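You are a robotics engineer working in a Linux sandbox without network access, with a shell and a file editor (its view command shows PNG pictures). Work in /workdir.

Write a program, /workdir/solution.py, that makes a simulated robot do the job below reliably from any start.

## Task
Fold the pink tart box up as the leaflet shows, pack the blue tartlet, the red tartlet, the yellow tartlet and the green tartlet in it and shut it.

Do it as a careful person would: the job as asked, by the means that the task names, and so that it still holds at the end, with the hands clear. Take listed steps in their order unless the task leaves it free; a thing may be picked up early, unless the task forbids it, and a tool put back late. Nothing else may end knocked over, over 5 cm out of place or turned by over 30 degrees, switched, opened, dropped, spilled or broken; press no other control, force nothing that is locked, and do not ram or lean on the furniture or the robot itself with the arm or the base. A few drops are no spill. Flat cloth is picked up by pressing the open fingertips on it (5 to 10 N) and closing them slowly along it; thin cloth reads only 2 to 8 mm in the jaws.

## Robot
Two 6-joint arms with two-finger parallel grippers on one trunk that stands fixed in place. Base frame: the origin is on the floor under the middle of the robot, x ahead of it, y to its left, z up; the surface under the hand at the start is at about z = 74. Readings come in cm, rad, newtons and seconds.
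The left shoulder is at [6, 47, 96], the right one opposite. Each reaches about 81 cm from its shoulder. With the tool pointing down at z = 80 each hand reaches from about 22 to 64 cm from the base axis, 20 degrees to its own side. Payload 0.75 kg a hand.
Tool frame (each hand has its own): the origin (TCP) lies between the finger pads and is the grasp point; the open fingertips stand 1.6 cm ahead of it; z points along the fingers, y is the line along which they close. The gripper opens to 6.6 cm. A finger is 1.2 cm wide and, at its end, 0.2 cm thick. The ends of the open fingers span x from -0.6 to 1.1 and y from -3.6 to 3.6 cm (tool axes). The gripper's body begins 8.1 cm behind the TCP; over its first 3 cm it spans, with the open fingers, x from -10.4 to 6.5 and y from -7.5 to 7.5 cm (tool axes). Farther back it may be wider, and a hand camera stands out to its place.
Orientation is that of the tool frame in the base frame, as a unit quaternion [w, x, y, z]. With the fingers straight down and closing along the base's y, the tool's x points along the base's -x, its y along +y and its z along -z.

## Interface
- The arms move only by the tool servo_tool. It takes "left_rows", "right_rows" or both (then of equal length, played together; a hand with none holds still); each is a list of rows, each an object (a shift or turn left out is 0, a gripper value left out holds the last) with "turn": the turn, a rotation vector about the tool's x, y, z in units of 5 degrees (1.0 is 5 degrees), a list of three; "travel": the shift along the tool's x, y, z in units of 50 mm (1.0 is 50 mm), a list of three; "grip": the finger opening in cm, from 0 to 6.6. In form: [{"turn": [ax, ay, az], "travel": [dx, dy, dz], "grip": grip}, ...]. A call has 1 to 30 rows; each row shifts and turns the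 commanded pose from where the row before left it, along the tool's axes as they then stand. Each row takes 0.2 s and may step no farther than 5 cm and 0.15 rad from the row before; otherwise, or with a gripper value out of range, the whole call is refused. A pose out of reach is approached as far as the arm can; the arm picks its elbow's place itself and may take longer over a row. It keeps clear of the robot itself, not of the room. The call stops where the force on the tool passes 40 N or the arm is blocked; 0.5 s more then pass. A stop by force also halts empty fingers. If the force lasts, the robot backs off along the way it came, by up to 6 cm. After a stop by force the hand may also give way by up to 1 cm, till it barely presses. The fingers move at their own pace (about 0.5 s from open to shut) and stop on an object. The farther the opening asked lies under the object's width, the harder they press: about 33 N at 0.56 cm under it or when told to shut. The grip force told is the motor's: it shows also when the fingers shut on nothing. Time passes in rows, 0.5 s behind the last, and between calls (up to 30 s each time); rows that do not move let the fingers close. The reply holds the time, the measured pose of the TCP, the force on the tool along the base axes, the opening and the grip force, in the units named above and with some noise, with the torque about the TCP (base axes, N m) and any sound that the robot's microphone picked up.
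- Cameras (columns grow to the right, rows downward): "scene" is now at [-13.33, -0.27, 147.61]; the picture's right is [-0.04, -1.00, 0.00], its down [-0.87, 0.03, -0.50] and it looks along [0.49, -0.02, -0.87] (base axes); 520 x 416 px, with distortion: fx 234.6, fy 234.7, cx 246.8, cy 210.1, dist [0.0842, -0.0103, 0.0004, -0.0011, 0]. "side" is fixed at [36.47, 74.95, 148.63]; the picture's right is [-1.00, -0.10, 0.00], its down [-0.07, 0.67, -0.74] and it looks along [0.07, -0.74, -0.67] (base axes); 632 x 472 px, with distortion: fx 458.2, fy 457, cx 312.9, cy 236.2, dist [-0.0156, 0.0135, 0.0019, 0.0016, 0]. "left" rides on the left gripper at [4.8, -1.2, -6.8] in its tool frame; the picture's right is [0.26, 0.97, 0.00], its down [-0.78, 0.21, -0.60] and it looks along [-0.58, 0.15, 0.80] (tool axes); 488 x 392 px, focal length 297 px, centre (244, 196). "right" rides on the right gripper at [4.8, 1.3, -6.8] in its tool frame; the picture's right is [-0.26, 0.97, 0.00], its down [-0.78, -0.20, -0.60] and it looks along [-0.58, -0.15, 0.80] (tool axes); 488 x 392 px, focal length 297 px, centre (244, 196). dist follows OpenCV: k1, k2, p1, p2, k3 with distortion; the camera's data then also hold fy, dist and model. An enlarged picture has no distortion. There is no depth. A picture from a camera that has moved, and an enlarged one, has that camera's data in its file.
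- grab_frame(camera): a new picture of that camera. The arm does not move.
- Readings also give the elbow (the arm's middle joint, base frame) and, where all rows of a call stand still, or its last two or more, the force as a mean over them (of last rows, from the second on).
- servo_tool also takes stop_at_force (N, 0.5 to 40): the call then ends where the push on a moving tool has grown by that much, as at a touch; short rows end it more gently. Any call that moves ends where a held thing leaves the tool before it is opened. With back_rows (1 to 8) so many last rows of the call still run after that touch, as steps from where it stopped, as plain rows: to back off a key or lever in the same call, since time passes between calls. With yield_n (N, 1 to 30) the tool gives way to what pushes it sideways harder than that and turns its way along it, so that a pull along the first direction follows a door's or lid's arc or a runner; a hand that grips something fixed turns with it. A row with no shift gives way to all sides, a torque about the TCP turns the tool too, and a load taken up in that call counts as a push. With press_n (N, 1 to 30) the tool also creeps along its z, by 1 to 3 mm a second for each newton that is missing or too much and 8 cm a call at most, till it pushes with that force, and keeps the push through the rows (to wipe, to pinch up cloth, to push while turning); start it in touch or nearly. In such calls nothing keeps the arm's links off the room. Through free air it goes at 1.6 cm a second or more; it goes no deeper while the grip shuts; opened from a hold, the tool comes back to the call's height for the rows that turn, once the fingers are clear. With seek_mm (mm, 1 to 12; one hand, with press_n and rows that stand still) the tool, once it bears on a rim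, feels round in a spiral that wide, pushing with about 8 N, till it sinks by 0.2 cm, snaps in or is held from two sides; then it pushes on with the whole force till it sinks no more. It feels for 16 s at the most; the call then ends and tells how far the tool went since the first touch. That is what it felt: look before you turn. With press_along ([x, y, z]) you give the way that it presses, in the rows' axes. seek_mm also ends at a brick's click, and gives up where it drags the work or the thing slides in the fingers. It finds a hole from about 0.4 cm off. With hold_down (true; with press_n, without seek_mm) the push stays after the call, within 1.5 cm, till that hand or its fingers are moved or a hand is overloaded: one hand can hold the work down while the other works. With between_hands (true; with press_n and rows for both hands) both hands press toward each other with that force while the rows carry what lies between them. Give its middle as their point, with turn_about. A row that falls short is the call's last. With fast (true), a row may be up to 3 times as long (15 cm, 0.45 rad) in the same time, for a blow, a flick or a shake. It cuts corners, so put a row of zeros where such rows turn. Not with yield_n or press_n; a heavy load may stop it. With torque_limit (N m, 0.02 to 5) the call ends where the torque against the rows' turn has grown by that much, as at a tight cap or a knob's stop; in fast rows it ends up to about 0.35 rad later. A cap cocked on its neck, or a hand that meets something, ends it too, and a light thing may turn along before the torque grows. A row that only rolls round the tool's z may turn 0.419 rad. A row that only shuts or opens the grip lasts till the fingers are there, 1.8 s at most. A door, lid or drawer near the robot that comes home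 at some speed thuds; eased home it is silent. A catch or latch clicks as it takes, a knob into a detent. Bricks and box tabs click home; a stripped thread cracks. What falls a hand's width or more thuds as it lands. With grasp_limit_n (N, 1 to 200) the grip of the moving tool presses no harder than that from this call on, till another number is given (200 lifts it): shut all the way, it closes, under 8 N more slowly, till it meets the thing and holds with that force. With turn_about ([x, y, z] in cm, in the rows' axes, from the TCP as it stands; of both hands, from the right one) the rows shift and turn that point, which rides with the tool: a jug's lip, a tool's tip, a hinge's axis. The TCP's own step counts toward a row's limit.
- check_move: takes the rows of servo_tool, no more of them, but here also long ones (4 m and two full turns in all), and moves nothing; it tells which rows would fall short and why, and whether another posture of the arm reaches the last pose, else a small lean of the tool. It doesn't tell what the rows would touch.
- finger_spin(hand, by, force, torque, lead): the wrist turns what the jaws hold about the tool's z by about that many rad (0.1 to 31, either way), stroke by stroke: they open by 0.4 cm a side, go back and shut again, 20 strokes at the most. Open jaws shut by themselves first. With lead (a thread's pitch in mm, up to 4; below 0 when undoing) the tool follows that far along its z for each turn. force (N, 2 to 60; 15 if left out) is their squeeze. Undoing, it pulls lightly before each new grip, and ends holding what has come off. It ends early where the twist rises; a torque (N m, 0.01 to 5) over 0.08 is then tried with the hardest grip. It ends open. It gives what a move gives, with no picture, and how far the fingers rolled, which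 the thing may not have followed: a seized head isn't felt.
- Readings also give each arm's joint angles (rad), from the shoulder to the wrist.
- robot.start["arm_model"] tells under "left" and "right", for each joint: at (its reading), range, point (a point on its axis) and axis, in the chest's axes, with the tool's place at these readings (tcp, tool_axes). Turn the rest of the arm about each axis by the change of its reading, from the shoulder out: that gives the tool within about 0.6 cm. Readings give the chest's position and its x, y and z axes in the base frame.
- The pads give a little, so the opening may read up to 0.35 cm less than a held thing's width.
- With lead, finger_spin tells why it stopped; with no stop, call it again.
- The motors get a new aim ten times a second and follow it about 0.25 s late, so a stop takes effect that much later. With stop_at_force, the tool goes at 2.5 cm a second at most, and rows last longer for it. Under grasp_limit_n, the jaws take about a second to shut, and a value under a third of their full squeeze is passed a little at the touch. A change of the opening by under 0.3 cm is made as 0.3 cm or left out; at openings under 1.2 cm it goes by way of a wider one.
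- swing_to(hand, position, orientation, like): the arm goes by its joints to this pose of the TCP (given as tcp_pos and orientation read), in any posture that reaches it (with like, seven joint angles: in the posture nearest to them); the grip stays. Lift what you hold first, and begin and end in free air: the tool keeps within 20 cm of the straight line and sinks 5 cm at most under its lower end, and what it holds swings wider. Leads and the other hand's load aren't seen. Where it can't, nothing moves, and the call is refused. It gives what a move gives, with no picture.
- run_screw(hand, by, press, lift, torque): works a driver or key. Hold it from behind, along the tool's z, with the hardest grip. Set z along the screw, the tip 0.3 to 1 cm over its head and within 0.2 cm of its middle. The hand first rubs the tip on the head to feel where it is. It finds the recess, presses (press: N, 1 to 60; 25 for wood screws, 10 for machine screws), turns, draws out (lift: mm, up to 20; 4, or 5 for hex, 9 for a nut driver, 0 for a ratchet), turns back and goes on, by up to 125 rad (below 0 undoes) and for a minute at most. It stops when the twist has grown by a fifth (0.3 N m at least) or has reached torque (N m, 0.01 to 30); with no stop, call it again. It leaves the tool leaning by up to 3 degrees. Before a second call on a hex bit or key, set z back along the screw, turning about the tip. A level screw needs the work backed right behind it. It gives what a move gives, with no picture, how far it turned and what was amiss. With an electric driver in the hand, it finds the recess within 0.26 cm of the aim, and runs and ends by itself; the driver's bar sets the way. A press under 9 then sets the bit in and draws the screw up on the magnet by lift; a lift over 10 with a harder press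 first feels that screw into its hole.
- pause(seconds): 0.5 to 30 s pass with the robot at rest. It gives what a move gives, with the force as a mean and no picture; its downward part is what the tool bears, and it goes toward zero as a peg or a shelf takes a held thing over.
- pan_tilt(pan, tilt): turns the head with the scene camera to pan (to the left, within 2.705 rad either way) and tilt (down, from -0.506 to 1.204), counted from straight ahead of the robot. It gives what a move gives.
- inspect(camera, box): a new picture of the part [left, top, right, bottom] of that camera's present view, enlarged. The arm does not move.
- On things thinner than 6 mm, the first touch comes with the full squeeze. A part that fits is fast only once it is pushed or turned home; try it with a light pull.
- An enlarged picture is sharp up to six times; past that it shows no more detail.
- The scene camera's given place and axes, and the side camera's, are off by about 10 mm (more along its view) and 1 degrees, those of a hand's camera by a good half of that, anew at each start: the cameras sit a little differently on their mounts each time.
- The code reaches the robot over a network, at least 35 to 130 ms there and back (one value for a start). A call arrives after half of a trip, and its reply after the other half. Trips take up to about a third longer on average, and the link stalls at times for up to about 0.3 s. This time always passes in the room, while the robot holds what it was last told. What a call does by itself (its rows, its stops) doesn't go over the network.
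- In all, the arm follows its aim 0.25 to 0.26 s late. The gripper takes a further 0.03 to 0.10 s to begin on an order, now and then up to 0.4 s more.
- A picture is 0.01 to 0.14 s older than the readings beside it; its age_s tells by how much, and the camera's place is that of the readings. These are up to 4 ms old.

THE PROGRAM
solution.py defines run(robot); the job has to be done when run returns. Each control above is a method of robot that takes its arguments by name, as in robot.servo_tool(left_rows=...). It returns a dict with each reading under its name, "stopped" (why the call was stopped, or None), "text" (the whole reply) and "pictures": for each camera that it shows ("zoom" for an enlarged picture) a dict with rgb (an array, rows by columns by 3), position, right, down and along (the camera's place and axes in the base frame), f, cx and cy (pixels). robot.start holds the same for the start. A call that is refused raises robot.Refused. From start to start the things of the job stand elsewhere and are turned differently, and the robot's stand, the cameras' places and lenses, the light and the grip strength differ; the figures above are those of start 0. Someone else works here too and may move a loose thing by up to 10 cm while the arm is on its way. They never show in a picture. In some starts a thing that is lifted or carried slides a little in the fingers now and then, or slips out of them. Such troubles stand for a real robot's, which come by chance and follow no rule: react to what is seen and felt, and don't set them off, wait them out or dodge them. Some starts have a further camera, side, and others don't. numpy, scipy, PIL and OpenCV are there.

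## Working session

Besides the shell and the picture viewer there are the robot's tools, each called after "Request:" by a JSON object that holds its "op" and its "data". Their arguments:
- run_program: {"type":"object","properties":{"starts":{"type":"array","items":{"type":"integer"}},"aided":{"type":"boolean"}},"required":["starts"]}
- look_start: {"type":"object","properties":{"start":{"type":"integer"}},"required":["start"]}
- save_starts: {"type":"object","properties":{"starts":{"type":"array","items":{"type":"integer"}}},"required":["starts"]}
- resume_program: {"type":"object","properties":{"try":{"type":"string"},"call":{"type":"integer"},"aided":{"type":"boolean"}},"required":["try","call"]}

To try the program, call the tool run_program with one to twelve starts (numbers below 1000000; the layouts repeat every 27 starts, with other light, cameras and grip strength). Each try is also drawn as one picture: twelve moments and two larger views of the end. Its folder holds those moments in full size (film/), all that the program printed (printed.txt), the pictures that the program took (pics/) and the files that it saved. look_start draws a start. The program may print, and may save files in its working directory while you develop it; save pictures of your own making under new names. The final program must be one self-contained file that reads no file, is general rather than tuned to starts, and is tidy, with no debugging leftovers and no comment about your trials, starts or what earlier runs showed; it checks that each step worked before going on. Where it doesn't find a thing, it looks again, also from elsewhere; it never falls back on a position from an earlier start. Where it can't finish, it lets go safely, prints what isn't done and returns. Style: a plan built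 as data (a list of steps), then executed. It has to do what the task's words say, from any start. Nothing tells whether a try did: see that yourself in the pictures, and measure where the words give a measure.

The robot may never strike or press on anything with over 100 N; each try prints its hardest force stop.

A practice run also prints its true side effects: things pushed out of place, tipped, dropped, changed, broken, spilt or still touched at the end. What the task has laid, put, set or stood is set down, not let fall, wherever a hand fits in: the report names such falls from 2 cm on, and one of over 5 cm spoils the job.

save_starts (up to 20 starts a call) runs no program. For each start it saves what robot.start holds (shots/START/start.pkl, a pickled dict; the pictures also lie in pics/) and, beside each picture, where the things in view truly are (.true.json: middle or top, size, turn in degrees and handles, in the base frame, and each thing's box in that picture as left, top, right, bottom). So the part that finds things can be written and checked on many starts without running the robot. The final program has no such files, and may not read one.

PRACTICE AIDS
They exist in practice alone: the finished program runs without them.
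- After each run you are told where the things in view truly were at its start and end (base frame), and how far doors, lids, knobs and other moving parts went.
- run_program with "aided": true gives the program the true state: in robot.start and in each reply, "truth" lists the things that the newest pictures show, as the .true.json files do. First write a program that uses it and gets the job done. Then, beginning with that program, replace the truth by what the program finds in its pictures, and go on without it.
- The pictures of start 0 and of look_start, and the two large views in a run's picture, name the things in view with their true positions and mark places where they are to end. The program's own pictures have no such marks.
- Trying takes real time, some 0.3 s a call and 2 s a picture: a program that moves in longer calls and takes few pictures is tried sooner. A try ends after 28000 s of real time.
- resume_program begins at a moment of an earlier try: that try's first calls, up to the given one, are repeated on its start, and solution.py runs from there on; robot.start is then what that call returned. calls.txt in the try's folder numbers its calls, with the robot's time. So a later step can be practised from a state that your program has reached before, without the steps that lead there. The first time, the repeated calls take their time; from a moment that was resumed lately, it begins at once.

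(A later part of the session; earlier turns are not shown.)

```bash
cd /workdir && ls fin dev && wc -l fin/* && cat dev/build.sh
```

```text
dev:
blank.py
build.sh
calib.py
dbg.py
dry.py
e1.py
e10.py
e2.py
e3.py
e3b.py
e4.py
e5.py
e6.py
e7.py
e8.py
e9.py
fit0.py
ids.py
kin.py
last.sh
logs.sh
look.py
mk.sh
mkids.py
moves.py
old_shut.txt
peek.py
raw.py
rig.py
sheet.py
sim.py
slackfit.py
stub.py
t_pry.py
tart.py
trace.py

fin:
bench.py
box.py
calib.py
fold.py
head.py
kin.py
lid.py
pack.py
plan.py
rig.py
see.py
tart.py
track.py
  285 fin/bench.py
   99 fin/box.py
   57 fin/calib.py
  195 fin/fold.py
    1 fin/head.py
  120 fin/kin.py
  110 fin/lid.py
  207 fin/pack.py
  130 fin/plan.py
  206 fin/rig.py
   39 fin/see.py
   67 fin/tart.py
  102 fin/track.py
 1618 total
#!/bin/bash
# build.sh [STOP]: with a number, a traced build that ends after that step; without, the final file
cd /workdir; { for f in head kin box see track tart rig calib bench fold lid pack plan; do cat fin/$f.py; [ $f = plan ] || { echo; [ $f = head ] || echo; }; done; if [ -n "$1" ]; then echo "STOP=$1"; cat dev/trace.py; fi; } > solution.py
python3 -m py_compile solution.py
```

```bash
cd /workdir && cat fin/head.py fin/kin.py fin/box.py fin/rig.py
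```

```text
"""Folds the pink tart box up, packs four tartlets in it and shuts it. Lengths are in cm, forces in N."""
from collections import namedtuple
from functools import partial
from itertools import product

import cv2
import numpy as np
from numpy.lib.stride_tricks import sliding_window_view
from scipy.ndimage import gaussian_filter1d, map_coordinates
from scipy.optimize import least_squares
from scipy.spatial import cKDTree
from scipy.spatial.transform import Rotation

SIDE = {"left": 1.0, "right": -1.0}
X, Y, UP = np.eye(3)
TABLE = 74.0


def unit(v):
    v = np.asarray(v, float)
    return v / np.linalg.norm(v)


def rot(v):
    return cv2.Rodrigues(np.asarray(v, float))[0]


def rotvec(R):
    return Rotation.from_matrix(R).as_rotvec()


def frame(R=np.eye(3), p=(0, 0, 0)):
    T = np.eye(4)
    T[:3, :3], T[:3, 3] = R, p
    return T


def inv(T):
    return frame(T[:3, :3].T, -T[:3, :3].T @ T[:3, 3])


def apply(T, pts):
    return np.asarray(pts, float) @ T[:3, :3].T + T[:3, 3]


def wrap(a):
    return (a + np.pi) % (2 * np.pi) - np.pi


def rx(a):
    c, s = np.cos(a), np.sin(a)
    return np.array([[1, 0, 0], [0, c, -s], [0, s, c]])


def ry(a):
    c, s = np.cos(a), np.sin(a)
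    return np.array([[c, 0, s], [0, 1, 0], [-s, 0, c]])


def rz(a):
    c, s = np.cos(a), np.sin(a)
    return np.array([[c, -s, 0], [s, c, 0], [0, 0, 1]])


class Kinematics:
    """Closed-form model of one arm: yaw, shoulder, elbow, forearm roll, wrist pitch, wrist roll."""
    UPPER, BEND, FORE, HAND = 30.594, 0.1974, 30.0, 19.98
    LOW = np.array([-3.054, -1.815, 0.035, -3.054, -1.832, -3.054])
    HIGH = np.array([3.054, 1.221, 3.106, 3.054, 2.199, 3.054])

    def __init__(self, hand):
        self.s = -SIDE[hand]
        self.shoulder = np.array([6.0, 47.0 * SIDE[hand], 96.0])

    def chain(self, q):
        """Elbow, wrist and the tool's frame."""
        A = rz(self.s * q[0])
        elbow = self.shoulder + A @ ry(q[1] + self.BEND) @ [0, 0, self.UPPER]
        F = A @ ry(q[1] + q[2])
        wrist = elbow + F[:, 2] * self.FORE
        R = F @ rz(self.s * q[3]) @ ry(q[4]) @ rz(self.s * q[5])
        return elbow, wrist, frame(R, wrist + R[:, 2] * self.HAND)

    def fk(self, q):
        return self.chain(q)[2]

    def ik(self, T, near=None):
        """Joint angles for a tool frame, or None where the wrist is out of reach."""
        w = T[:3, 3] - T[:3, 2] * self.HAND - self.shoulder
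        yaw, r, d = np.arctan2(w[1], w[0]), np.hypot(w[0], w[1]), np.linalg.norm(w)
        c = (d * d - self.UPPER ** 2 - self.FORE ** 2) / (2 * self.UPPER * self.FORE)
        if abs(c) > 1:
            return None
        fold = np.arccos(c)
        lean = np.arctan2(r, w[2]) - np.arctan2(self.FORE * np.sin(fold), self.UPPER + self.FORE * c)
        q1, q2 = lean - self.BEND, fold + self.BEND
        W = (rz(yaw) @ ry(q1 + q2)).T @ T[:3, :3]
        a, b, g = np.arctan2(W[1, 2], W[0, 2]), np.arccos(np.clip(W[2, 2], -1, 1)), np.arctan2(W[2, 1], -W[2, 0])
        options = [np.array([self.s * yaw, q1, q2, self.s * a, b, self.s * g]),
                   np.array([self.s * yaw, q1, q2, self.s * wrap(a + np.pi), -b, self.s * wrap(g + np.pi)])]
        if near is None:
            return options[0]
        return min(options, key=lambda o: np.abs(o - near).sum() + 9 * np.any((o < self.LOW - 0.08) | (o > self.HIGH + 0.08)))

    def jacobian(self, q):
        T = self.fk(q)
        J = np.zeros((6, 6))
        for j in range(6):
            U = self.fk(q + 1e-5 * np.eye(6)[j])
            D = U[:3, :3] @ T[:3, :3].T
            J[:, j] = np.r_[U[:3, 3] - T[:3, 3], D[2, 1], D[0, 2], D[1, 0]] / 1e-5
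        return J


def read_pose(reply, hand):
    w, x, y, z = reply[hand + "_orientation"]
    return frame(Rotation.from_quat([x, y, z, w]).as_matrix(), reply[hand + "_tcp_pos"])


def read_joints(reply, hand):
    return np.delete(np.array(reply[hand + "_joint angles"], float), 2)
CARD = 0.28
MID = CARD / 2
WING = [(7.7, 14.5), (8.7, 14.65), (9.9, 15.5), (11.3, 17.3), (12.55, 19.7), (12.55, 26.55), (7.7, 28.45)]
EAR = [(8.35, 7.82), (13.7, 7.82), (13.7, 11.7), (12.7, 13.7), (8.35, 13.7)]
HALF = ([(0, -19.87), (2.8, -19.87), (2.9, -20.19), (6.0, -20.19), (6.15, -19.87), (7.7, -19.87), (7.7, -13.86), (8.16, -13.86),
         (8.35, -13.7), (12.7, -13.7), (13.7, -11.7), (13.7, -7.82), (13.87, -7.82), (13.87, 7.82), (13.7, 7.82), (13.7, 11.7),
         (12.7, 13.7), (8.35, 13.7), (8.16, 13.86), (7.7, 13.86)] + WING + [(7.7, 29.16), (7.2, 29.16), (6.1, 33.95), (0, 33.95)])
OUTLINE = np.array(HALF + [(-x, y) for x, y in HALF[-2:0:-1]])
WAYS = {"far": 1, "near": -1}
ENDS = {"front": -1, "back": 1}


def along_outline(polygon, step=0.5):
    """Points along an anticlockwise polygon, and the outward normals there."""
    points, normals = [], []
    for a, b in zip(polygon, np.roll(polygon, -1, 0)):
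        length = np.linalg.norm(b - a)
        if length >= 0.8:
            n = int(length / step)
            points += list(a + ((np.arange(n) + 0.5) / n)[:, None] * (b - a))
            normals += [np.array([b[1] - a[1], a[0] - b[0]]) / length] * n
    return tuple(np.c_[v, np.zeros(len(v))] for v in (points, normals))


def band(half, y0, y1):
    return [(-half, y0), (half, y0), (half, y1), (-half, y1)]


class Panel:
    """A piece of the flat blank, hinged to its parent on a line through root, from which it extends along out."""

    def __init__(self, parent, root, out, corners):
        corners = np.array(corners, float)
        if cv2.contourArea(corners.astype("f4"), True) < 0:
            corners = corners[::-1]
        self.parent, self.root, self.out = parent, np.array([*root, MID]), out
        self.corners = np.c_[corners, np.full(len(corners), MID)]
        self.width = ((self.corners - self.root) @ out).max()
        self.rim, self.rim_out = along_outline(corners, 0.6)
        normals = np.cross(np.roll(self.corners, -1, 0) - self.corners, UP)
        self.normals = np.r_[[UP, -UP], normals].astype("f4")
        self.levels = np.r_[CARD, 0, (normals * self.corners).sum(1)].astype("f4")


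PANELS = {"base": Panel(None, (0, 0), Y, band(8.16, -8.16, 8.16)),
          "front wall": Panel("base", (0, -8.16), -Y, band(8.16, -13.86, -8.16)),
          "wall top": Panel("front wall", (0, -13.86), -Y, band(7.7, -14.53, -13.86)),
          "inner wall": Panel("wall top", (0, -14.53), -Y, band(7.7, -19.87, -14.53)),
          "back wall": Panel("base", (0, 8.16), Y, band(8.16, 8.16, 13.86)),
          "lid": Panel("back wall", (0, 13.86), Y, band(7.7, 13.86, 29.16)),
          "flap": Panel("lid", (0, 29.16), Y, [(-7.2, 29.16), (7.2, 29.16), (6.1, 33.95), (-6.1, 33.95)]),
          **{f"{way} side": Panel("base", (s * 8.16, 0), s * X, np.array(band(2.855, -7.82, 7.82)) + (s * 11.015, 0)) for way, s in WAYS.items()},
          **{f"{way} {end} ear": Panel(f"{way} side", (0, e * 7.82), e * Y, np.array(EAR) * (s, e)) for way, s in WAYS.items() for end, e in ENDS.items()},
          **{f"{way} wing": Panel("lid", (s * 7.7, 0), s * X, np.array(WING) * (s, 1)) for way, s in WAYS.items()}}
HINGES = list(PANELS)[1:]


def printed_faces(name):
    """Which faces of a panel are pink: the two large ones and the folds, but not the cut edges."""
    panel = PANELS[name]
    middles = (panel.corners + np.roll(panel.corners, -1, 0)) / 2
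    hinged = [other for other in map(PANELS.get, HINGES) if other is panel or other.parent == name]
    return np.r_[True, True, np.any([np.abs((middles - other.root) @ other.out) < 0.01 for other in hinged], 0)]


PRINTED = {name: printed_faces(name) for name in PANELS}


class Box:
    """The box's place and its hinges' angles in degrees. Its y runs to the lid and its x away from the robot."""

    def __init__(self, x, y, yaw, angle=None):
        self.place = np.array([x, y, yaw], float)
        self.angle = dict(angle or dict.fromkeys(HINGES, 0.0))
        self.frame = frame(rz(yaw) @ np.diag([np.sign(np.cos(yaw)), 1, 1]), [x, y, TABLE])

    def bent(self, angles):
        return Box(*self.place, {**self.angle, **angles})

    def frames(self):
        frames = {"base": self.frame}
        for name in HINGES:
            panel = PANELS[name]
            R = rot(np.array([panel.out[1], -panel.out[0], 0]) * np.radians(self.angle[name]))
            frames[name] = frames[panel.parent] @ frame(R, panel.root - R @ panel.root)
        return frames

    def cast(self, eye, rays):
        """For each ray the number of the panel that it meets first (-1 for none), and whether on a printed face."""
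        depth, hit, face = np.full(len(rays), np.inf), np.full(len(rays), -1), np.zeros(len(rays), bool)
        for i, (name, T) in enumerate(self.frames().items()):
            panel = PANELS[name]
            slope = (panel.normals @ T[:3, :3].T @ rays.T).astype("f4") + 1e-9
            t = (panel.levels - panel.normals @ apply(inv(T), eye)).astype("f4")[:, None] / slope
            enter = np.where(slope < 0, t, -np.inf)
            first = enter.max(0)
            nearer = (first < np.where(slope > 0, t, np.inf).min(0)) & (first < depth)
            depth[nearer], hit[nearer], face[nearer] = first[nearer], i, PRINTED[name][enter[:, nearer].argmax(0)]
        return hit, face
TIP = 1.6
OPEN = 6.6


class Failed(Exception):
    """A step that cannot be carried out."""


def delta(x):
    return frame(rot(x[3:]), x[:3])


def blend(A, B, t):
    return frame(A[:3, :3] @ rot(rotvec(A[:3, :3].T @ B[:3, :3]) * t), A[:3, 3] + (B[:3, 3] - A[:3, 3]) * t)


def shifted(T, v):
    return frame(T[:3, :3], T[:3, 3] + v)


class Goal:
    """Where a hand is to be: a pose or joint angles, the finger opening, the force it exerts, and the tool's point that counts."""

    def __init__(self, at=None, grip=None, push=(0, 0, 0), tip=(0, 0, TIP)):
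        self.at, self.grip, self.push, self.tip = at, grip, np.array(push, float), np.array(tip, float)


class Arm:
    """One arm: its aim, the slack of its joints, and the errors of its readings."""
    SLACK = np.array([0.003, 0.019, 0.010, 0.004, 0.006, 0.003])
    SAG = np.array([0, -0.007, 0.001, 0, -0.003, 0])
    STIFF = np.array([43.0, 200.0, 210.0, 78.0, 37.0, 10.0])

    def __init__(self, hand, reply):
        self.hand, self.kin = hand, Kinematics(hand)
        self.offset = np.zeros(6)
        self.camera, self.mount = inv(read_pose(reply, hand)) @ camera_frame(reply["pictures"][hand]), np.eye(4)
        self.learnt = np.zeros((2, 6))
        self.grip = reply[hand + "_gripper_width"]
        self.read(reply)
        self.restart()

    def read(self, reply):
        joints = read_joints(reply, self.hand)
        fine = self.kin.ik(read_pose(reply, self.hand), joints)
        self.q = fine if fine is not None and np.abs(fine - joints).max() < 0.01 else joints
        self.force = np.array(reply[self.hand + "_wrist_force"], float)
        self.width = reply[self.hand + "_gripper_width"]

    def restart(self):
        self.aim, self.way, self.push = self.q.copy(), np.zeros(6), np.zeros(3)
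        self.command = self.kin.fk(self.q)

    def point(self):
        return self.aim, self.grip, self.push

    def pose(self):
        return self.kin.fk(self.q + self.offset)

    def goal(self):
        return self.kin.fk(self.aim + self.offset)

    def solve(self, T):
        """Joint angles that put the tool truly at T with the wrist bent downward, or None."""
        q = self.kin.ik(T)
        if q is None:
            return None
        q = q - self.offset
        return q if np.all(q > self.kin.LOW + [.05, .05, .3, .05, 1.93, .05]) and np.all(q < self.kin.HIGH - 0.05) else None

    def learn(self):
        """Corrects the slack of the joints that have come to rest in free air."""
        miss = self.aim - self.q
        for side, way in enumerate((-1, 1)):
            self.learnt[side] = np.clip(self.learnt[side] + np.where(self.way * way > 0.9, miss, 0), -0.018, 0.018)
        self.way = np.where(np.abs(miss) > 0.001, np.sign(miss), self.way)

    def lead(self, q, grip, push):
        """The joint command for an aim: led by the slack the way that each joint moves, and by its give under the push."""
        self.way = np.clip(self.way + 12 * (q - self.aim) / self.SLACK, -1, 1)
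        self.aim, self.grip, self.push = q, grip, push
        slack = self.way * self.SLACK + (self.learnt[0] * (1 - self.way) + self.learnt[1] * (1 + self.way)) / 2
        return self.kin.fk(q + self.SAG + slack + self.kin.jacobian(q)[:3].T @ push / 100 / self.STIFF)

    def parts(self, command):
        step = inv(self.command) @ command
        return int(max(np.linalg.norm(step[:3, 3]) / 4.8, np.linalg.norm(rotvec(step[:3, :3])) / 0.145)) + 1

    def rows(self, command, parts):
        rows, begin = [], self.command
        for i in range(1, parts + 1):
            pose = blend(begin, command, i / parts)
            step, self.command = inv(self.command) @ pose, pose
            rows.append({"travel": (step[:3, 3] / 5).tolist(), "turn": (np.degrees(rotvec(step[:3, :3])) / 5).tolist(),
                         "grip": float(np.clip(self.grip, 0, OPEN))})
        return rows


class Rig:
    """Both arms, moved in true poses of the base frame, and the cameras."""

    def __init__(self, robot):
        self.robot, self.heard = robot, ""
        self.arm = {hand: Arm(hand, robot.start) for hand in SIDE}
        self.scene, self.scene_mount = robot.start["pictures"]["scene"], np.eye(4)

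    def take(self, reply):
        self.heard += " ".join(line for line in reply["text"].split("\n") if line.startswith("heard"))
        for arm in self.arm.values():
            arm.read(reply)
        return reply

    def wait(self, seconds):
        self.take(self.robot.pause(seconds=seconds))

    def eye(self, picture):
        """The true frame of the camera that took a picture."""
        if "hand" not in picture:
            return picture["told"] @ self.scene_mount
        arm = self.arm[picture["hand"]]
        return arm.kin.fk(picture["q"] + arm.offset) @ arm.camera @ arm.mount

    def hand_picture(self, hand):
        arm = self.arm[hand]
        picture = dict(self.robot.grab_frame(camera=hand)["pictures"][hand], hand=hand)
        q = arm.kin.ik(camera_frame(picture) @ inv(arm.camera), arm.q)
        picture["q"] = q if q is not None and np.abs(q - arm.q).max() < 0.02 else arm.q
        return dict(picture, frame=self.eye(picture))

    def scene_picture(self, points):
        """An enlarged picture from the head that takes in some points."""
        uv = project(self.scene, inv(camera_frame(self.scene)), points)[0]
        size = np.array(self.scene["rgb"].shape[1::-1])
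        half = np.minimum((np.ptp(uv, axis=0) * 1.06 / size).max(), 1) * size / 2
        middle = np.clip((uv.min(0) + uv.max(0)) / 2, half, size - half)
        picture = dict(self.robot.inspect(camera="scene", box=np.r_[middle - half, middle + half].astype(int).tolist())["pictures"]["zoom"])
        picture["told"] = camera_frame(picture)
        return dict(picture, frame=self.eye(picture))

    def play(self, paths, **options):
        """Runs one list of (joints, grip, push) for each hand, all of one length."""
        rows = {hand: [] for hand in paths}
        for points in zip(*paths.values()):
            commands = {hand: self.arm[hand].lead(*point) for hand, point in zip(paths, points)}
            parts = max(self.arm[hand].parts(command) for hand, command in commands.items())
            for hand, command in commands.items():
                rows[hand] += self.arm[hand].rows(command, parts)
        for i in range(0, max(map(len, rows.values())), 30):
            try:
                reply = self.take(self.robot.servo_tool(**{hand + "_rows": rows[hand][i:i + 30] for hand in rows}, **options))
                trouble = reply["stopped"] or "out of reach" in reply["text"] and "out of reach"
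            except self.robot.Refused as refusal:
                trouble = str(refusal)
            if trouble:
                for arm in self.arm.values():
                    arm.restart()
                raise Failed(f"a move was stopped: {trouble}")

    def run(self, stages, speed=2.0, joints=False, rows=1, **options):
        """Goes through stages {hand: goal}, on straight lines or by the joints, each in so many rows at least."""
        hands = [hand for hand in SIDE if any(hand in stage for stage in stages)]
        paths = {hand: [self.arm[hand].point()] for hand in hands}
        for stage in stages:
            n = rows
            while True:
                legs = {hand: self.leg(hand, paths[hand][-1], stage.get(hand), n, joints) for hand in hands}
                need = max(self.strain(hand, [paths[hand][-1]] + legs[hand], speed) for hand in hands)
                if need <= 1.001:
                    break
                n = max(n + 1, int(n * need))
                if n > 150:
                    raise Failed("a move passes a singular posture")
            for hand in hands:
                paths[hand] += legs[hand]
        self.play({hand: path[1:] for hand, path in paths.items()}, **options)

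    def leg(self, hand, begin, goal, n, joints):
        arm, (q, grip, push) = self.arm[hand], begin
        if goal is None:
            return [begin] * n
        target, end_grip = q if goal.at is None else goal.at, grip if goal.grip is None else goal.grip
        start, points = arm.kin.fk(q + arm.offset), []
        end = target if target.ndim == 1 else arm.solve(target) if joints else None
        for i in range(1, n + 1):
            q = begin[0] + (end - begin[0]) * i / n if end is not None else arm.solve(blend(start, target, i / n))
            if q is None:
                raise Failed(f"the {hand} arm does not reach {np.round(target[:3, 3])}")
            points.append((q, grip + (end_grip - grip) * i / n, push + (goal.push - push) * i / n))
        return points

    def strain(self, hand, path, speed):
        """The longest step of a path, as a share of what a row may do."""
        poses = [self.arm[hand].kin.fk(q) for q, _, _ in path]
        steps = [inv(a) @ b for a, b in zip(poses, poses[1:])]
        return max(max(np.linalg.norm(s[:3, 3]) for s in steps) / speed, max(np.linalg.norm(rotvec(s[:3, :3])) for s in steps) / 0.1,
                   np.abs(np.diff([q for q, _, _ in path], axis=0)).max() / 0.2)

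    def settle(self, *hands, within=0.12):
        """Works off what is left between aim and reading, for hands in free air."""
        for _ in range(3):
            off = [h for h in hands if np.linalg.norm(self.arm[h].pose()[:3, 3] - self.arm[h].goal()[:3, 3]) > within]
            if not off:
                return
            for hand in off:
                self.arm[hand].learn()
            self.play({h: [self.arm[h].point()] for h in off})
```

```bash
cd /workdir && cat fin/fold.py fin/lid.py
```

```text
def leaning(end):
    """Stances with the wrist leant toward an end of the box, the fingers closing along x."""
    return [(0, end * lean, end * roll) for roll in (90, -90) for lean in (12, 20, 5, 25, 0, 30)]


def prying(bench, how, hinge, out, width, angle, short=0.0, down=0.0, squeeze=0.0):
    """The hand astride a flat panel, rocked by an angle over its inner fingertip; the outer one is short of the edge by so much."""
    R, grip = rot(np.cross(out, UP) * np.radians(angle - 3)) @ stance(*how), min(width + 1.5, OPEN)
    goal = bench.goal(R, hinge + out * (width + short - grip) + UP * MID, grip, -out, -UP * down)
    goal.grip -= squeeze
    return goal


def pry(bench, hand, how, hinge, out, width, angle=31):
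    """Lifts a flat panel's edge: slides one fingertip up to it, bears on the other behind the hinge, pinches and rocks the hand."""
    at, arm = partial(prying, bench, how, hinge, out, width), bench.arm[hand]
    for _ in range(4):
        bench.hover(hand, at(0, 0.5))
        bench.run(hand, [at(0, 0.5), at(0, 0.5, 3), at(0, -0.25, 3), at(0, -0.25, 14)], rows=3)
        bench.run(hand, [at(0, -0.25, 14, 3)] * 3 + [at(a, -0.25, 14, 3) for a in range(5)], rows=2, grasp_limit_n=3)
        bench.run(hand, [at(a, -0.25, 14, 3) for a in np.linspace(6, angle, 14)])
        bench.rig.wait(3)
        held = arm.width > width - 1.4
        bench.run(hand, [at(angle, 0.5, 3)], rows=3)
        bench.run(hand, [at(2, 0.5)], rows=3, grasp_limit_n=200)
        if held:
            return
        bench.rise(hand)
        bench.look()
    raise Failed("a panel's edge could not be lifted")


def sweeping(bench, how, hinge, out, width, angle, force=0.0):
    """The outer fingertip behind a panel that is raised by an angle."""
    along, normal = arc(out, angle), arc(out, angle + 90)
    if angle < 90:
        point = hinge + along * (width - min((90 - angle) / 45, 1)) - UP * 1.3 + out * MID
    else:
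        point = hinge + along * (width - 1.3) - normal * MID
    point[2] = max(point[2], 0.4)
    return bench.goal(stance(*how), point, width + 0.7, out, normal * force * min(angle / 90, 1))


def overbend(bench, name, rest):
    """The angle at which a panel has to be held for it to come to rest at another."""
    now = bench.box.angle[name]
    bench.overbent[name] = min(bench.overbent[name] + (rest - now) / 0.66 if name in bench.overbent and now > 45 else rest / 0.66 + 18, 172)
    return bench.overbent[name]


def crease(bench, name, role, stances, places, rest, force):
    """Pries a flat panel up, takes it round its hinge, and holds it overbent till the crease has set."""
    hand, panel, now = getattr(bench, role), PANELS[name], bench.box.angle[name]
    out, width, angle = panel.out, panel.width, overbend(bench, name, rest)

    def clear(how, hinge):
        return bench.goal(stance(*how), hinge + arc(out, min(rest, 90)) * (width - 0.5) + out * 1.5, width + 0.7, out)

    def path(option):
        rock, *pose = option
        goals = [prying(bench, *pose, out, width, a) for a in np.linspace(0, rock, 4)] + [sweeping(bench, *pose, out, width, a) for a in (45, 90, 120, angle)]
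        return goals + [clear(*pose), raised(clear(*pose), 3), raised(goals[0], 10)]
    hinges = [panel.root + np.abs(np.cross(out, UP)) * along for along in places]
    rock, how, hinge = bench.choose(hand, path, [(rock, how, hinge) for rock in (32, 27) for hinge in hinges for how in stances], 0.3)
    at = partial(sweeping, bench, how, hinge, out, width, force=force)
    if now < 25:
        pry(bench, hand, how, hinge, out, width, rock)
        bench.run(hand, [at(15)], 0.5)
    else:
        bench.hover(hand, at(max(now - 30, 8)), 0.0, settle=False)
    bench.run(hand, [at(a) for a in np.r_[np.arange(max(21, now - 25), 90, 7.0), np.linspace(90, angle, 9)]])
    bench.insist(hand, at(angle), arc(out, angle + 90))
    bench.expect({name: rest})
    bench.run(hand, [at(a, force=0) for a in np.linspace(angle, rest + 10, 5)] + [clear(how, hinge)])
    bench.rise(hand)


def tuck(bench, way, end, rest):
    """Turns an ear in with the outer finger, then pinches it against its side till the crease has set."""
    hand, name, e, outward = getattr(bench, end), f"{way} {end} ear", ENDS[end], WAYS[way] * X
    root, now, angle = outward * 8.16 + [0, e * 7.82, 1.8], bench.box.angle[name], min(overbend(bench, name, rest), 160)

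    def along(a):
        return e * Y * np.cos(np.radians(a)) - outward * np.sin(np.radians(a))

    def turn(how, a, gap=0.0):
        point = root + along(a) * 4.3 - along(a + 90) * (MID + gap)
        return bench.goal(stance(*how), point, min(OPEN, 3.0 - min(a, 0) / 12), outward, along(a + 90) * max(a, 0) / 90, -e * Y)

    def pinch(how, a, gap=0.0):
        point = root + along(a) * 4.3 - along(a + 90) * (MID + gap)
        return bench.goal(stance(*how), point, min(OPEN, (root - point) @ outward + MID + max(135 - a, 0) / 25), -outward, corner=-e * Y)
    how = bench.choose(hand, lambda how: [turn(how, -45, 1.6), turn(how, 95), pinch(how, 28, 1.2), pinch(how, 90), pinch(how, angle)],
                       [(0, e * lean, e * 90) for lean in (24, 20)])
    turn, pinch = partial(turn, how), partial(pinch, how)
    if now < 45:
        bench.hover(hand, turn(-45, 1.6), 0.0, settle=False)
        bench.run(hand, [turn(-30, 1.0), turn(-15, 0.4)] + [turn(a) for a in range(0, 101, 10)], 0.9)
        bench.rig.wait(3)
        bench.run(hand, [turn(80), turn(60), turn(40), turn(35, 0.5)])
        bench.rise(hand, height=9.5)
    bench.hover(hand, pinch(28, 1.2), 0.0, 9.5 if now < 45 else 12.0)
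    bench.run(hand, [pinch(a) for a in np.linspace(45, angle, 15)])
    bench.rig.wait(9)
    bench.expect({name: rest})
    bench.run(hand, [pinch(a) for a in np.linspace(angle, 90, 5)] + [pinch(85, 1.0)])
    bench.rise(hand)


def inner_wall(wall, bend, reach):
    """A point of the inner wall, with the front wall raised by one angle and the inner wall bent from it by another."""
    top = wall + np.interp(bend, [0, 110, 180], [0, 18, 75])
    return np.array([0, -8.16, MID]) + arc(-Y, wall) * 5.7 + arc(-Y, top) * 0.67 + arc(-Y, wall + bend) * reach


def raise_front(bench):
    """Takes the inner wall by its faces, stands the front wall up by it, and holds it till the crease has set."""
    hand, panel = bench.front, PANELS["inner wall"]
    how = bench.choose(hand, lambda how: [prying(bench, how, panel.root, -Y, panel.width, a) for a in (0, 16, 31)], [(x, 0, 0) for x in (0, -10, 10)])

    def lift(wall, bend, lap, grip):
        point = inner_wall(wall, bend, panel.width - min((90 - wall - bend) / 45, 1)) - UP * lap - Y * MID
        point[2] = max(point[2], 0.4)
        return bench.goal(stance(*how), point, grip, -Y)

    def carry(wall, bend, grip, force):
        return bench.goal(stance(how[0], wall + bend - 90, how[2]), inner_wall(wall, bend, 2.9), grip, push=Y * force)
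    if bench.box.angle["front wall"] + bench.box.angle["inner wall"] < 25:
        pry(bench, hand, how, panel.root, -Y, panel.width)
    else:
        bench.hover(hand, lift(0, 5, 1.3, OPEN), 0.0, settle=False)
    bench.run(hand, [lift(0, 15, 1.3, 6.0)], 0.5)
    bench.run(hand, through(lift, (0, 15, 1.3, 6.0), (0, 35, 1.3, 5.0), (3, 60, 1.6, 3.5), (10, 80, 2.4, 1.6), n=5), 0.6)
    bench.run(hand, [carry(10, 80, 0, 1)], rows=4)
    bench.run(hand, through(carry, (10, 80, 0, 1), (50, 42, 0, 2), (86, 10, 0, 2), n=7))
    bench.rig.wait(8)
    bench.expect({"front wall": 49, "inner wall": 28})
    bench.run(hand, through(carry, (86, 10, 0, 2), (55, 22, 0, 0), (55, 22, 3, 0)))
    bench.run(hand, [Goal(bench.arm[hand].goal() @ frame(p=[0, 0, -4.5]))])
    bench.rise(hand, height=16.0)


def roll_over(bench):
    """Curls the inner wall over the ears with one finger while the other backs the front wall, and pinches it."""
    hand, x = bench.front, 3.5

    def at(wall, bend, lean, slack):
        normal = arc(-Y, wall + bend + 90)
        point = inner_wall(wall, bend, 3.7) - normal * (MID + 0.2 * (wall + bend < 150)) + X * x
        grip = min(OPEN, max(point[1] + 8.16 + MID, 0.95) / np.cos(np.radians(lean)) + slack)
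        return bench.goal(stance(0, -lean, 0), point, grip, Y, normal * min(bend, 100, 200 - bend) / 40)
    keys = [(28, 10, 35, 4), (51, 12, 35, 4), (72, 28, 35, 4), (86, 48, 35, 3), (90, 85, 32, 0.8), (90, 125, 24, 0.6)]
    bench.choose(hand, lambda _: [at(*key) for key in keys], [None])
    first = at(*keys[0])
    bench.hover(hand, Goal(shifted(first.at, UP * 6 - bench.B[:3, 1]), first.grip), 0.0, 15.0, settle=False)
    bench.run(hand, [first])
    bench.run(hand, through(at, *keys[:4]) + through(at, *keys[3:], n=6), 0.8)
    bench.expect({"front wall": 90, "wall top": 59, "inner wall": 121})
    bench.park(bench.back)
    bench.run(hand, through(at, keys[5], (90, 150, 8, 0.6), (90, 165, 0, 0.3)), rows=2)
    bench.run(hand, [bench.goal(stance(), [x, -7.82, 2.3], 0, push=-UP * 5)], rows=10)


def lock_front(bench):
    """Rolls the inner wall over, and presses its top down while the pinch is eased, till the tabs click into their slots."""
    hand, pincher, bench.rig.heard = bench.back, bench.front, ""
    roll_over(bench)
    bench.look()
    y = apply(inv(bench.B) @ bench.arm[pincher].pose(), [0, 0, TIP])[1] + 0.45

    def at(how, up=0.0):
        return bench.goal(stance(*how), [-5.5, y, 6.1 + up])

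    def away(how):
        return Goal(shifted(at(how, 5).at, bench.B[:3, :3] @ [-3, 3, 0]), 0)
    how = bench.choose(hand, lambda how: [at(how), at(how, 1.5), away(how)], [(-30, 15, -90), (-30, 20, -90), (-35, 20, -90)])
    bench.travel(hand, away(how))
    bench.run(hand, [at(how, 1.0)])
    bench.rig.settle(hand)
    bench.plant(hand, at(how), 8)
    bench.run(pincher, [Goal(grip=0)], rows=3, grasp_limit_n=6)
    for reading, grip in ((20, 0), (25, 0), (30, 0), (33, 0), (33, 0.95), (35, 0.95), (35, 1.25), (35, 0)):
        if "click" not in bench.rig.heard:
            bench.bear(hand, reading)
            bench.run(pincher, [Goal(grip=grip)])
            bench.rig.wait(4)
    bench.locked = "click" in bench.rig.heard
    if bench.locked:
        bench.expect({"wall top": 86, "inner wall": 94})
    bench.run(pincher, [Goal(grip=2.6 if bench.locked else OPEN)] * 3)
    bench.run(hand, [at(how), at(how, 1.5)], rows=3)
    bench.run(hand, [away(how)], 3.0)
    bench.run(pincher, [Goal(shifted(bench.arm[pincher].pose(), UP * 7))], grasp_limit_n=200)
    bench.park(hand)
    bench.park(pincher)
def cover(wall, lid, along=15.3, flap=0.0, reach=0.0):
    """A point of the lid or its flap, with the back wall, the lid and the flap each raised by their angle."""
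    return np.array([0, 8.16, MID]) + arc(Y, wall) * 5.7 + arc(Y, wall + lid) * along + arc(Y, wall + lid + flap) * reach


def behind_lid(bench, wall, lid, along, lean, force, roll):
    """The shut fingers against the outer face of the lid."""
    normal = arc(Y, wall + lid + 90)
    return bench.goal(stance(0, lean, roll), cover(wall, lid, along) - normal * MID, push=normal * force, corner=normal)


def astride(bench, lid, force, backing=0.0, gap=0.0):
    """One fingertip on the lid and the other behind the back wall's top."""
    normal = arc(Y, 180 + lid)
    upper = cover(90, lid, 5.3) - normal * MID
    way = np.array([0, 8.16 + MID + gap, 4.8]) - upper
    return bench.goal(stance(0, np.degrees(np.arctan2(-way[2], way[1])), 0), upper, np.linalg.norm(way), -Y, normal * force - Y * backing, np.zeros(3))


def steady(bench):
    """Lays the open fingers across the front wall's top and bears down on it."""
    R = stance(0, -56, 90)

    def at():
        return bench.goal(R, np.array([0, -7.45, 6.0]) + unit(R @ [-0.324, 0, 1]), 5.0)
    bench.hover(bench.front, at(), 3.0, settle=False)
    bench.look()
    bench.run(bench.front, [raised(at(), 1.0)])
    bench.rig.settle(bench.front)
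    bench.plant(bench.front, at(), 13)
    bench.look()


def lift_lid(bench):
    """Lifts the lid by a wing till the creases have set enough for a finger to get under it."""
    hand = bench.back

    def at(how, wall, lid, grip=0.0, height=3.0):
        point = cover(wall, lid, 8.5) + arc(Y, wall + lid + 90) * height + X * 7.5 * how[0]
        return bench.goal(stance(0, 10 - (wall + lid) * 0.6, how[1]), point, grip, corner=np.zeros(3))
    how = bench.choose(hand, lambda how: [at(how, 0, 0, 3), at(how, 46, 28)], [(s, roll) for s in (-1, 1) for roll in (90, -90)])
    at, now = partial(at, how), (bench.box.angle["back wall"], bench.box.angle["lid"])
    bench.hover(hand, at(*now, 3), 0.0, 16.0)
    bench.run(hand, [at(*now)], rows=7, grasp_limit_n=8)
    bench.run(hand, through(at, now, (46, 28), n=24))
    bench.rig.wait(8)
    bench.expect({"back wall": 22, "lid": 10})
    bench.run(hand, through(at, (46, 28), (17, 7), n=12) + [at(17, 7, 3)] * 3)
    bench.run(hand, [at(17, 7, 3, 9)], grasp_limit_n=200)
    bench.rise(hand, height=21.0)


def stand_lid(bench):
    """Gets a finger behind the lid, stands the back wall up, and lays the lid over till the wings are in."""
    hand, at, over = bench.back, partial(behind_lid, bench), partial(astride, bench)
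    wall, lid = bench.box.angle["back wall"], max(bench.box.angle["lid"], 28)
    if wall < 40:
        rising = [(7, 3, 12.6, 56, 0, -90), (25, 12, 12.6, 56, 0.3, -90), (84, 26, 12.6, 50, 0.8, -90)]
        turning = [rising[-1], (90, 27, 9, 48, 1.0, -45), (91, 28, 6, 46, 1.5, 0)]
    else:
        rising = [(wall - 25, lid - 10, 6, 46, 0, 0), (91, lid, 6, 46, 1.5, 0)]
        turning = rising[-1:] * 2
    away = Goal(shifted(at(*rising[0]).at, bench.B[:3, 1] * 8), 0)
    bench.choose(hand, lambda _: [away, over(54, 2)] + [at(*key) for key in rising + turning], [None])
    bench.hover(hand, away, 0.0, 21.0, settle=False)
    bench.run(hand, [at(*rising[0])])
    bench.expect({"back wall": 90, "lid": 55})
    bench.run(hand, through(at, *rising, n=16), 1.0)
    bench.rig.wait(6)
    bench.run(hand, through(at, *turning, n=14), 1.0)
    bench.run(hand, [over(lid, 1.8, 0, 1.8)], rows=6)
    bench.run(hand, through(over, (lid, 1.8, 0, 1.8), (54, 2.2, 0, 0.1), n=12))
    bench.rig.wait(4)


def lay_lid(bench):
    """Bends the flap in with one hand while the other backs the box and lays the lid down."""
    hand, guide, over, rest = bench.back, bench.front, partial(astride, bench), bench.box.angle["flap"]

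    def flap(lid, angle, gap=0.0, force=0.0):
        normal = arc(Y, 180 + lid + angle)
        return bench.goal(stance(0, -56, 90), cover(90, lid, 15.3, angle, 3.2) - normal * (MID + gap), 5.0, corner=Y, push=normal * force)

    def both(lid, angle, force):
        return {hand: over(lid - 2, 2 + max(lid - 60, 0) / 8, force), guide: flap(lid, angle, 0, force)}
    T, outward = bench.arm[guide].goal(), -bench.B[:3, 1]
    bench.run(guide, [Goal(), Goal(shifted(T, UP * 1.5)), Goal(shifted(T, UP * 2.5 + outward * 6)), flap(57, rest - 25, 3.0), flap(57, rest, 1.2)], 1.5, rows=2)
    bench.rig.run(through(both, (57, rest, 0), (60, 108, 2.5), n=14), 1.0)
    bench.rig.run(through(both, (60, 108, 2.5), (75, 108, 2.5), n=12), 1.0)
    bench.rig.run([{hand: over(79, 5), guide: flap(75, 100, 0.3)}, {guide: Goal(shifted(flap(75, 100).at, UP * 1.5 + outward * 5))}], 1.0, rows=4)
    bench.expect({"lid": 91, "flap": 88})
    bench.run(hand, through(over, (79, 5, 0, 0), (91, 9, 0, 0.3), n=10))
    bench.rig.wait(10)
    bench.run(hand, [over(90, 0, 0, 0.7)], rows=4)
    bench.park(*SIDE)
    bench.rig.wait(6)


def shut_lid(bench):
    bench.park(*SIDE)
    bench.look()
    steady(bench)
    if bench.box.angle["back wall"] + bench.box.angle["lid"] < 20:
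        lift_lid(bench)
        bench.look(("back wall", "lid"))
        if bench.box.angle["back wall"] + bench.box.angle["lid"] < 14:
            raise Failed("the lid slipped from the fingers")
    stand_lid(bench)
    bench.look(("flap",))
    lay_lid(bench)
```

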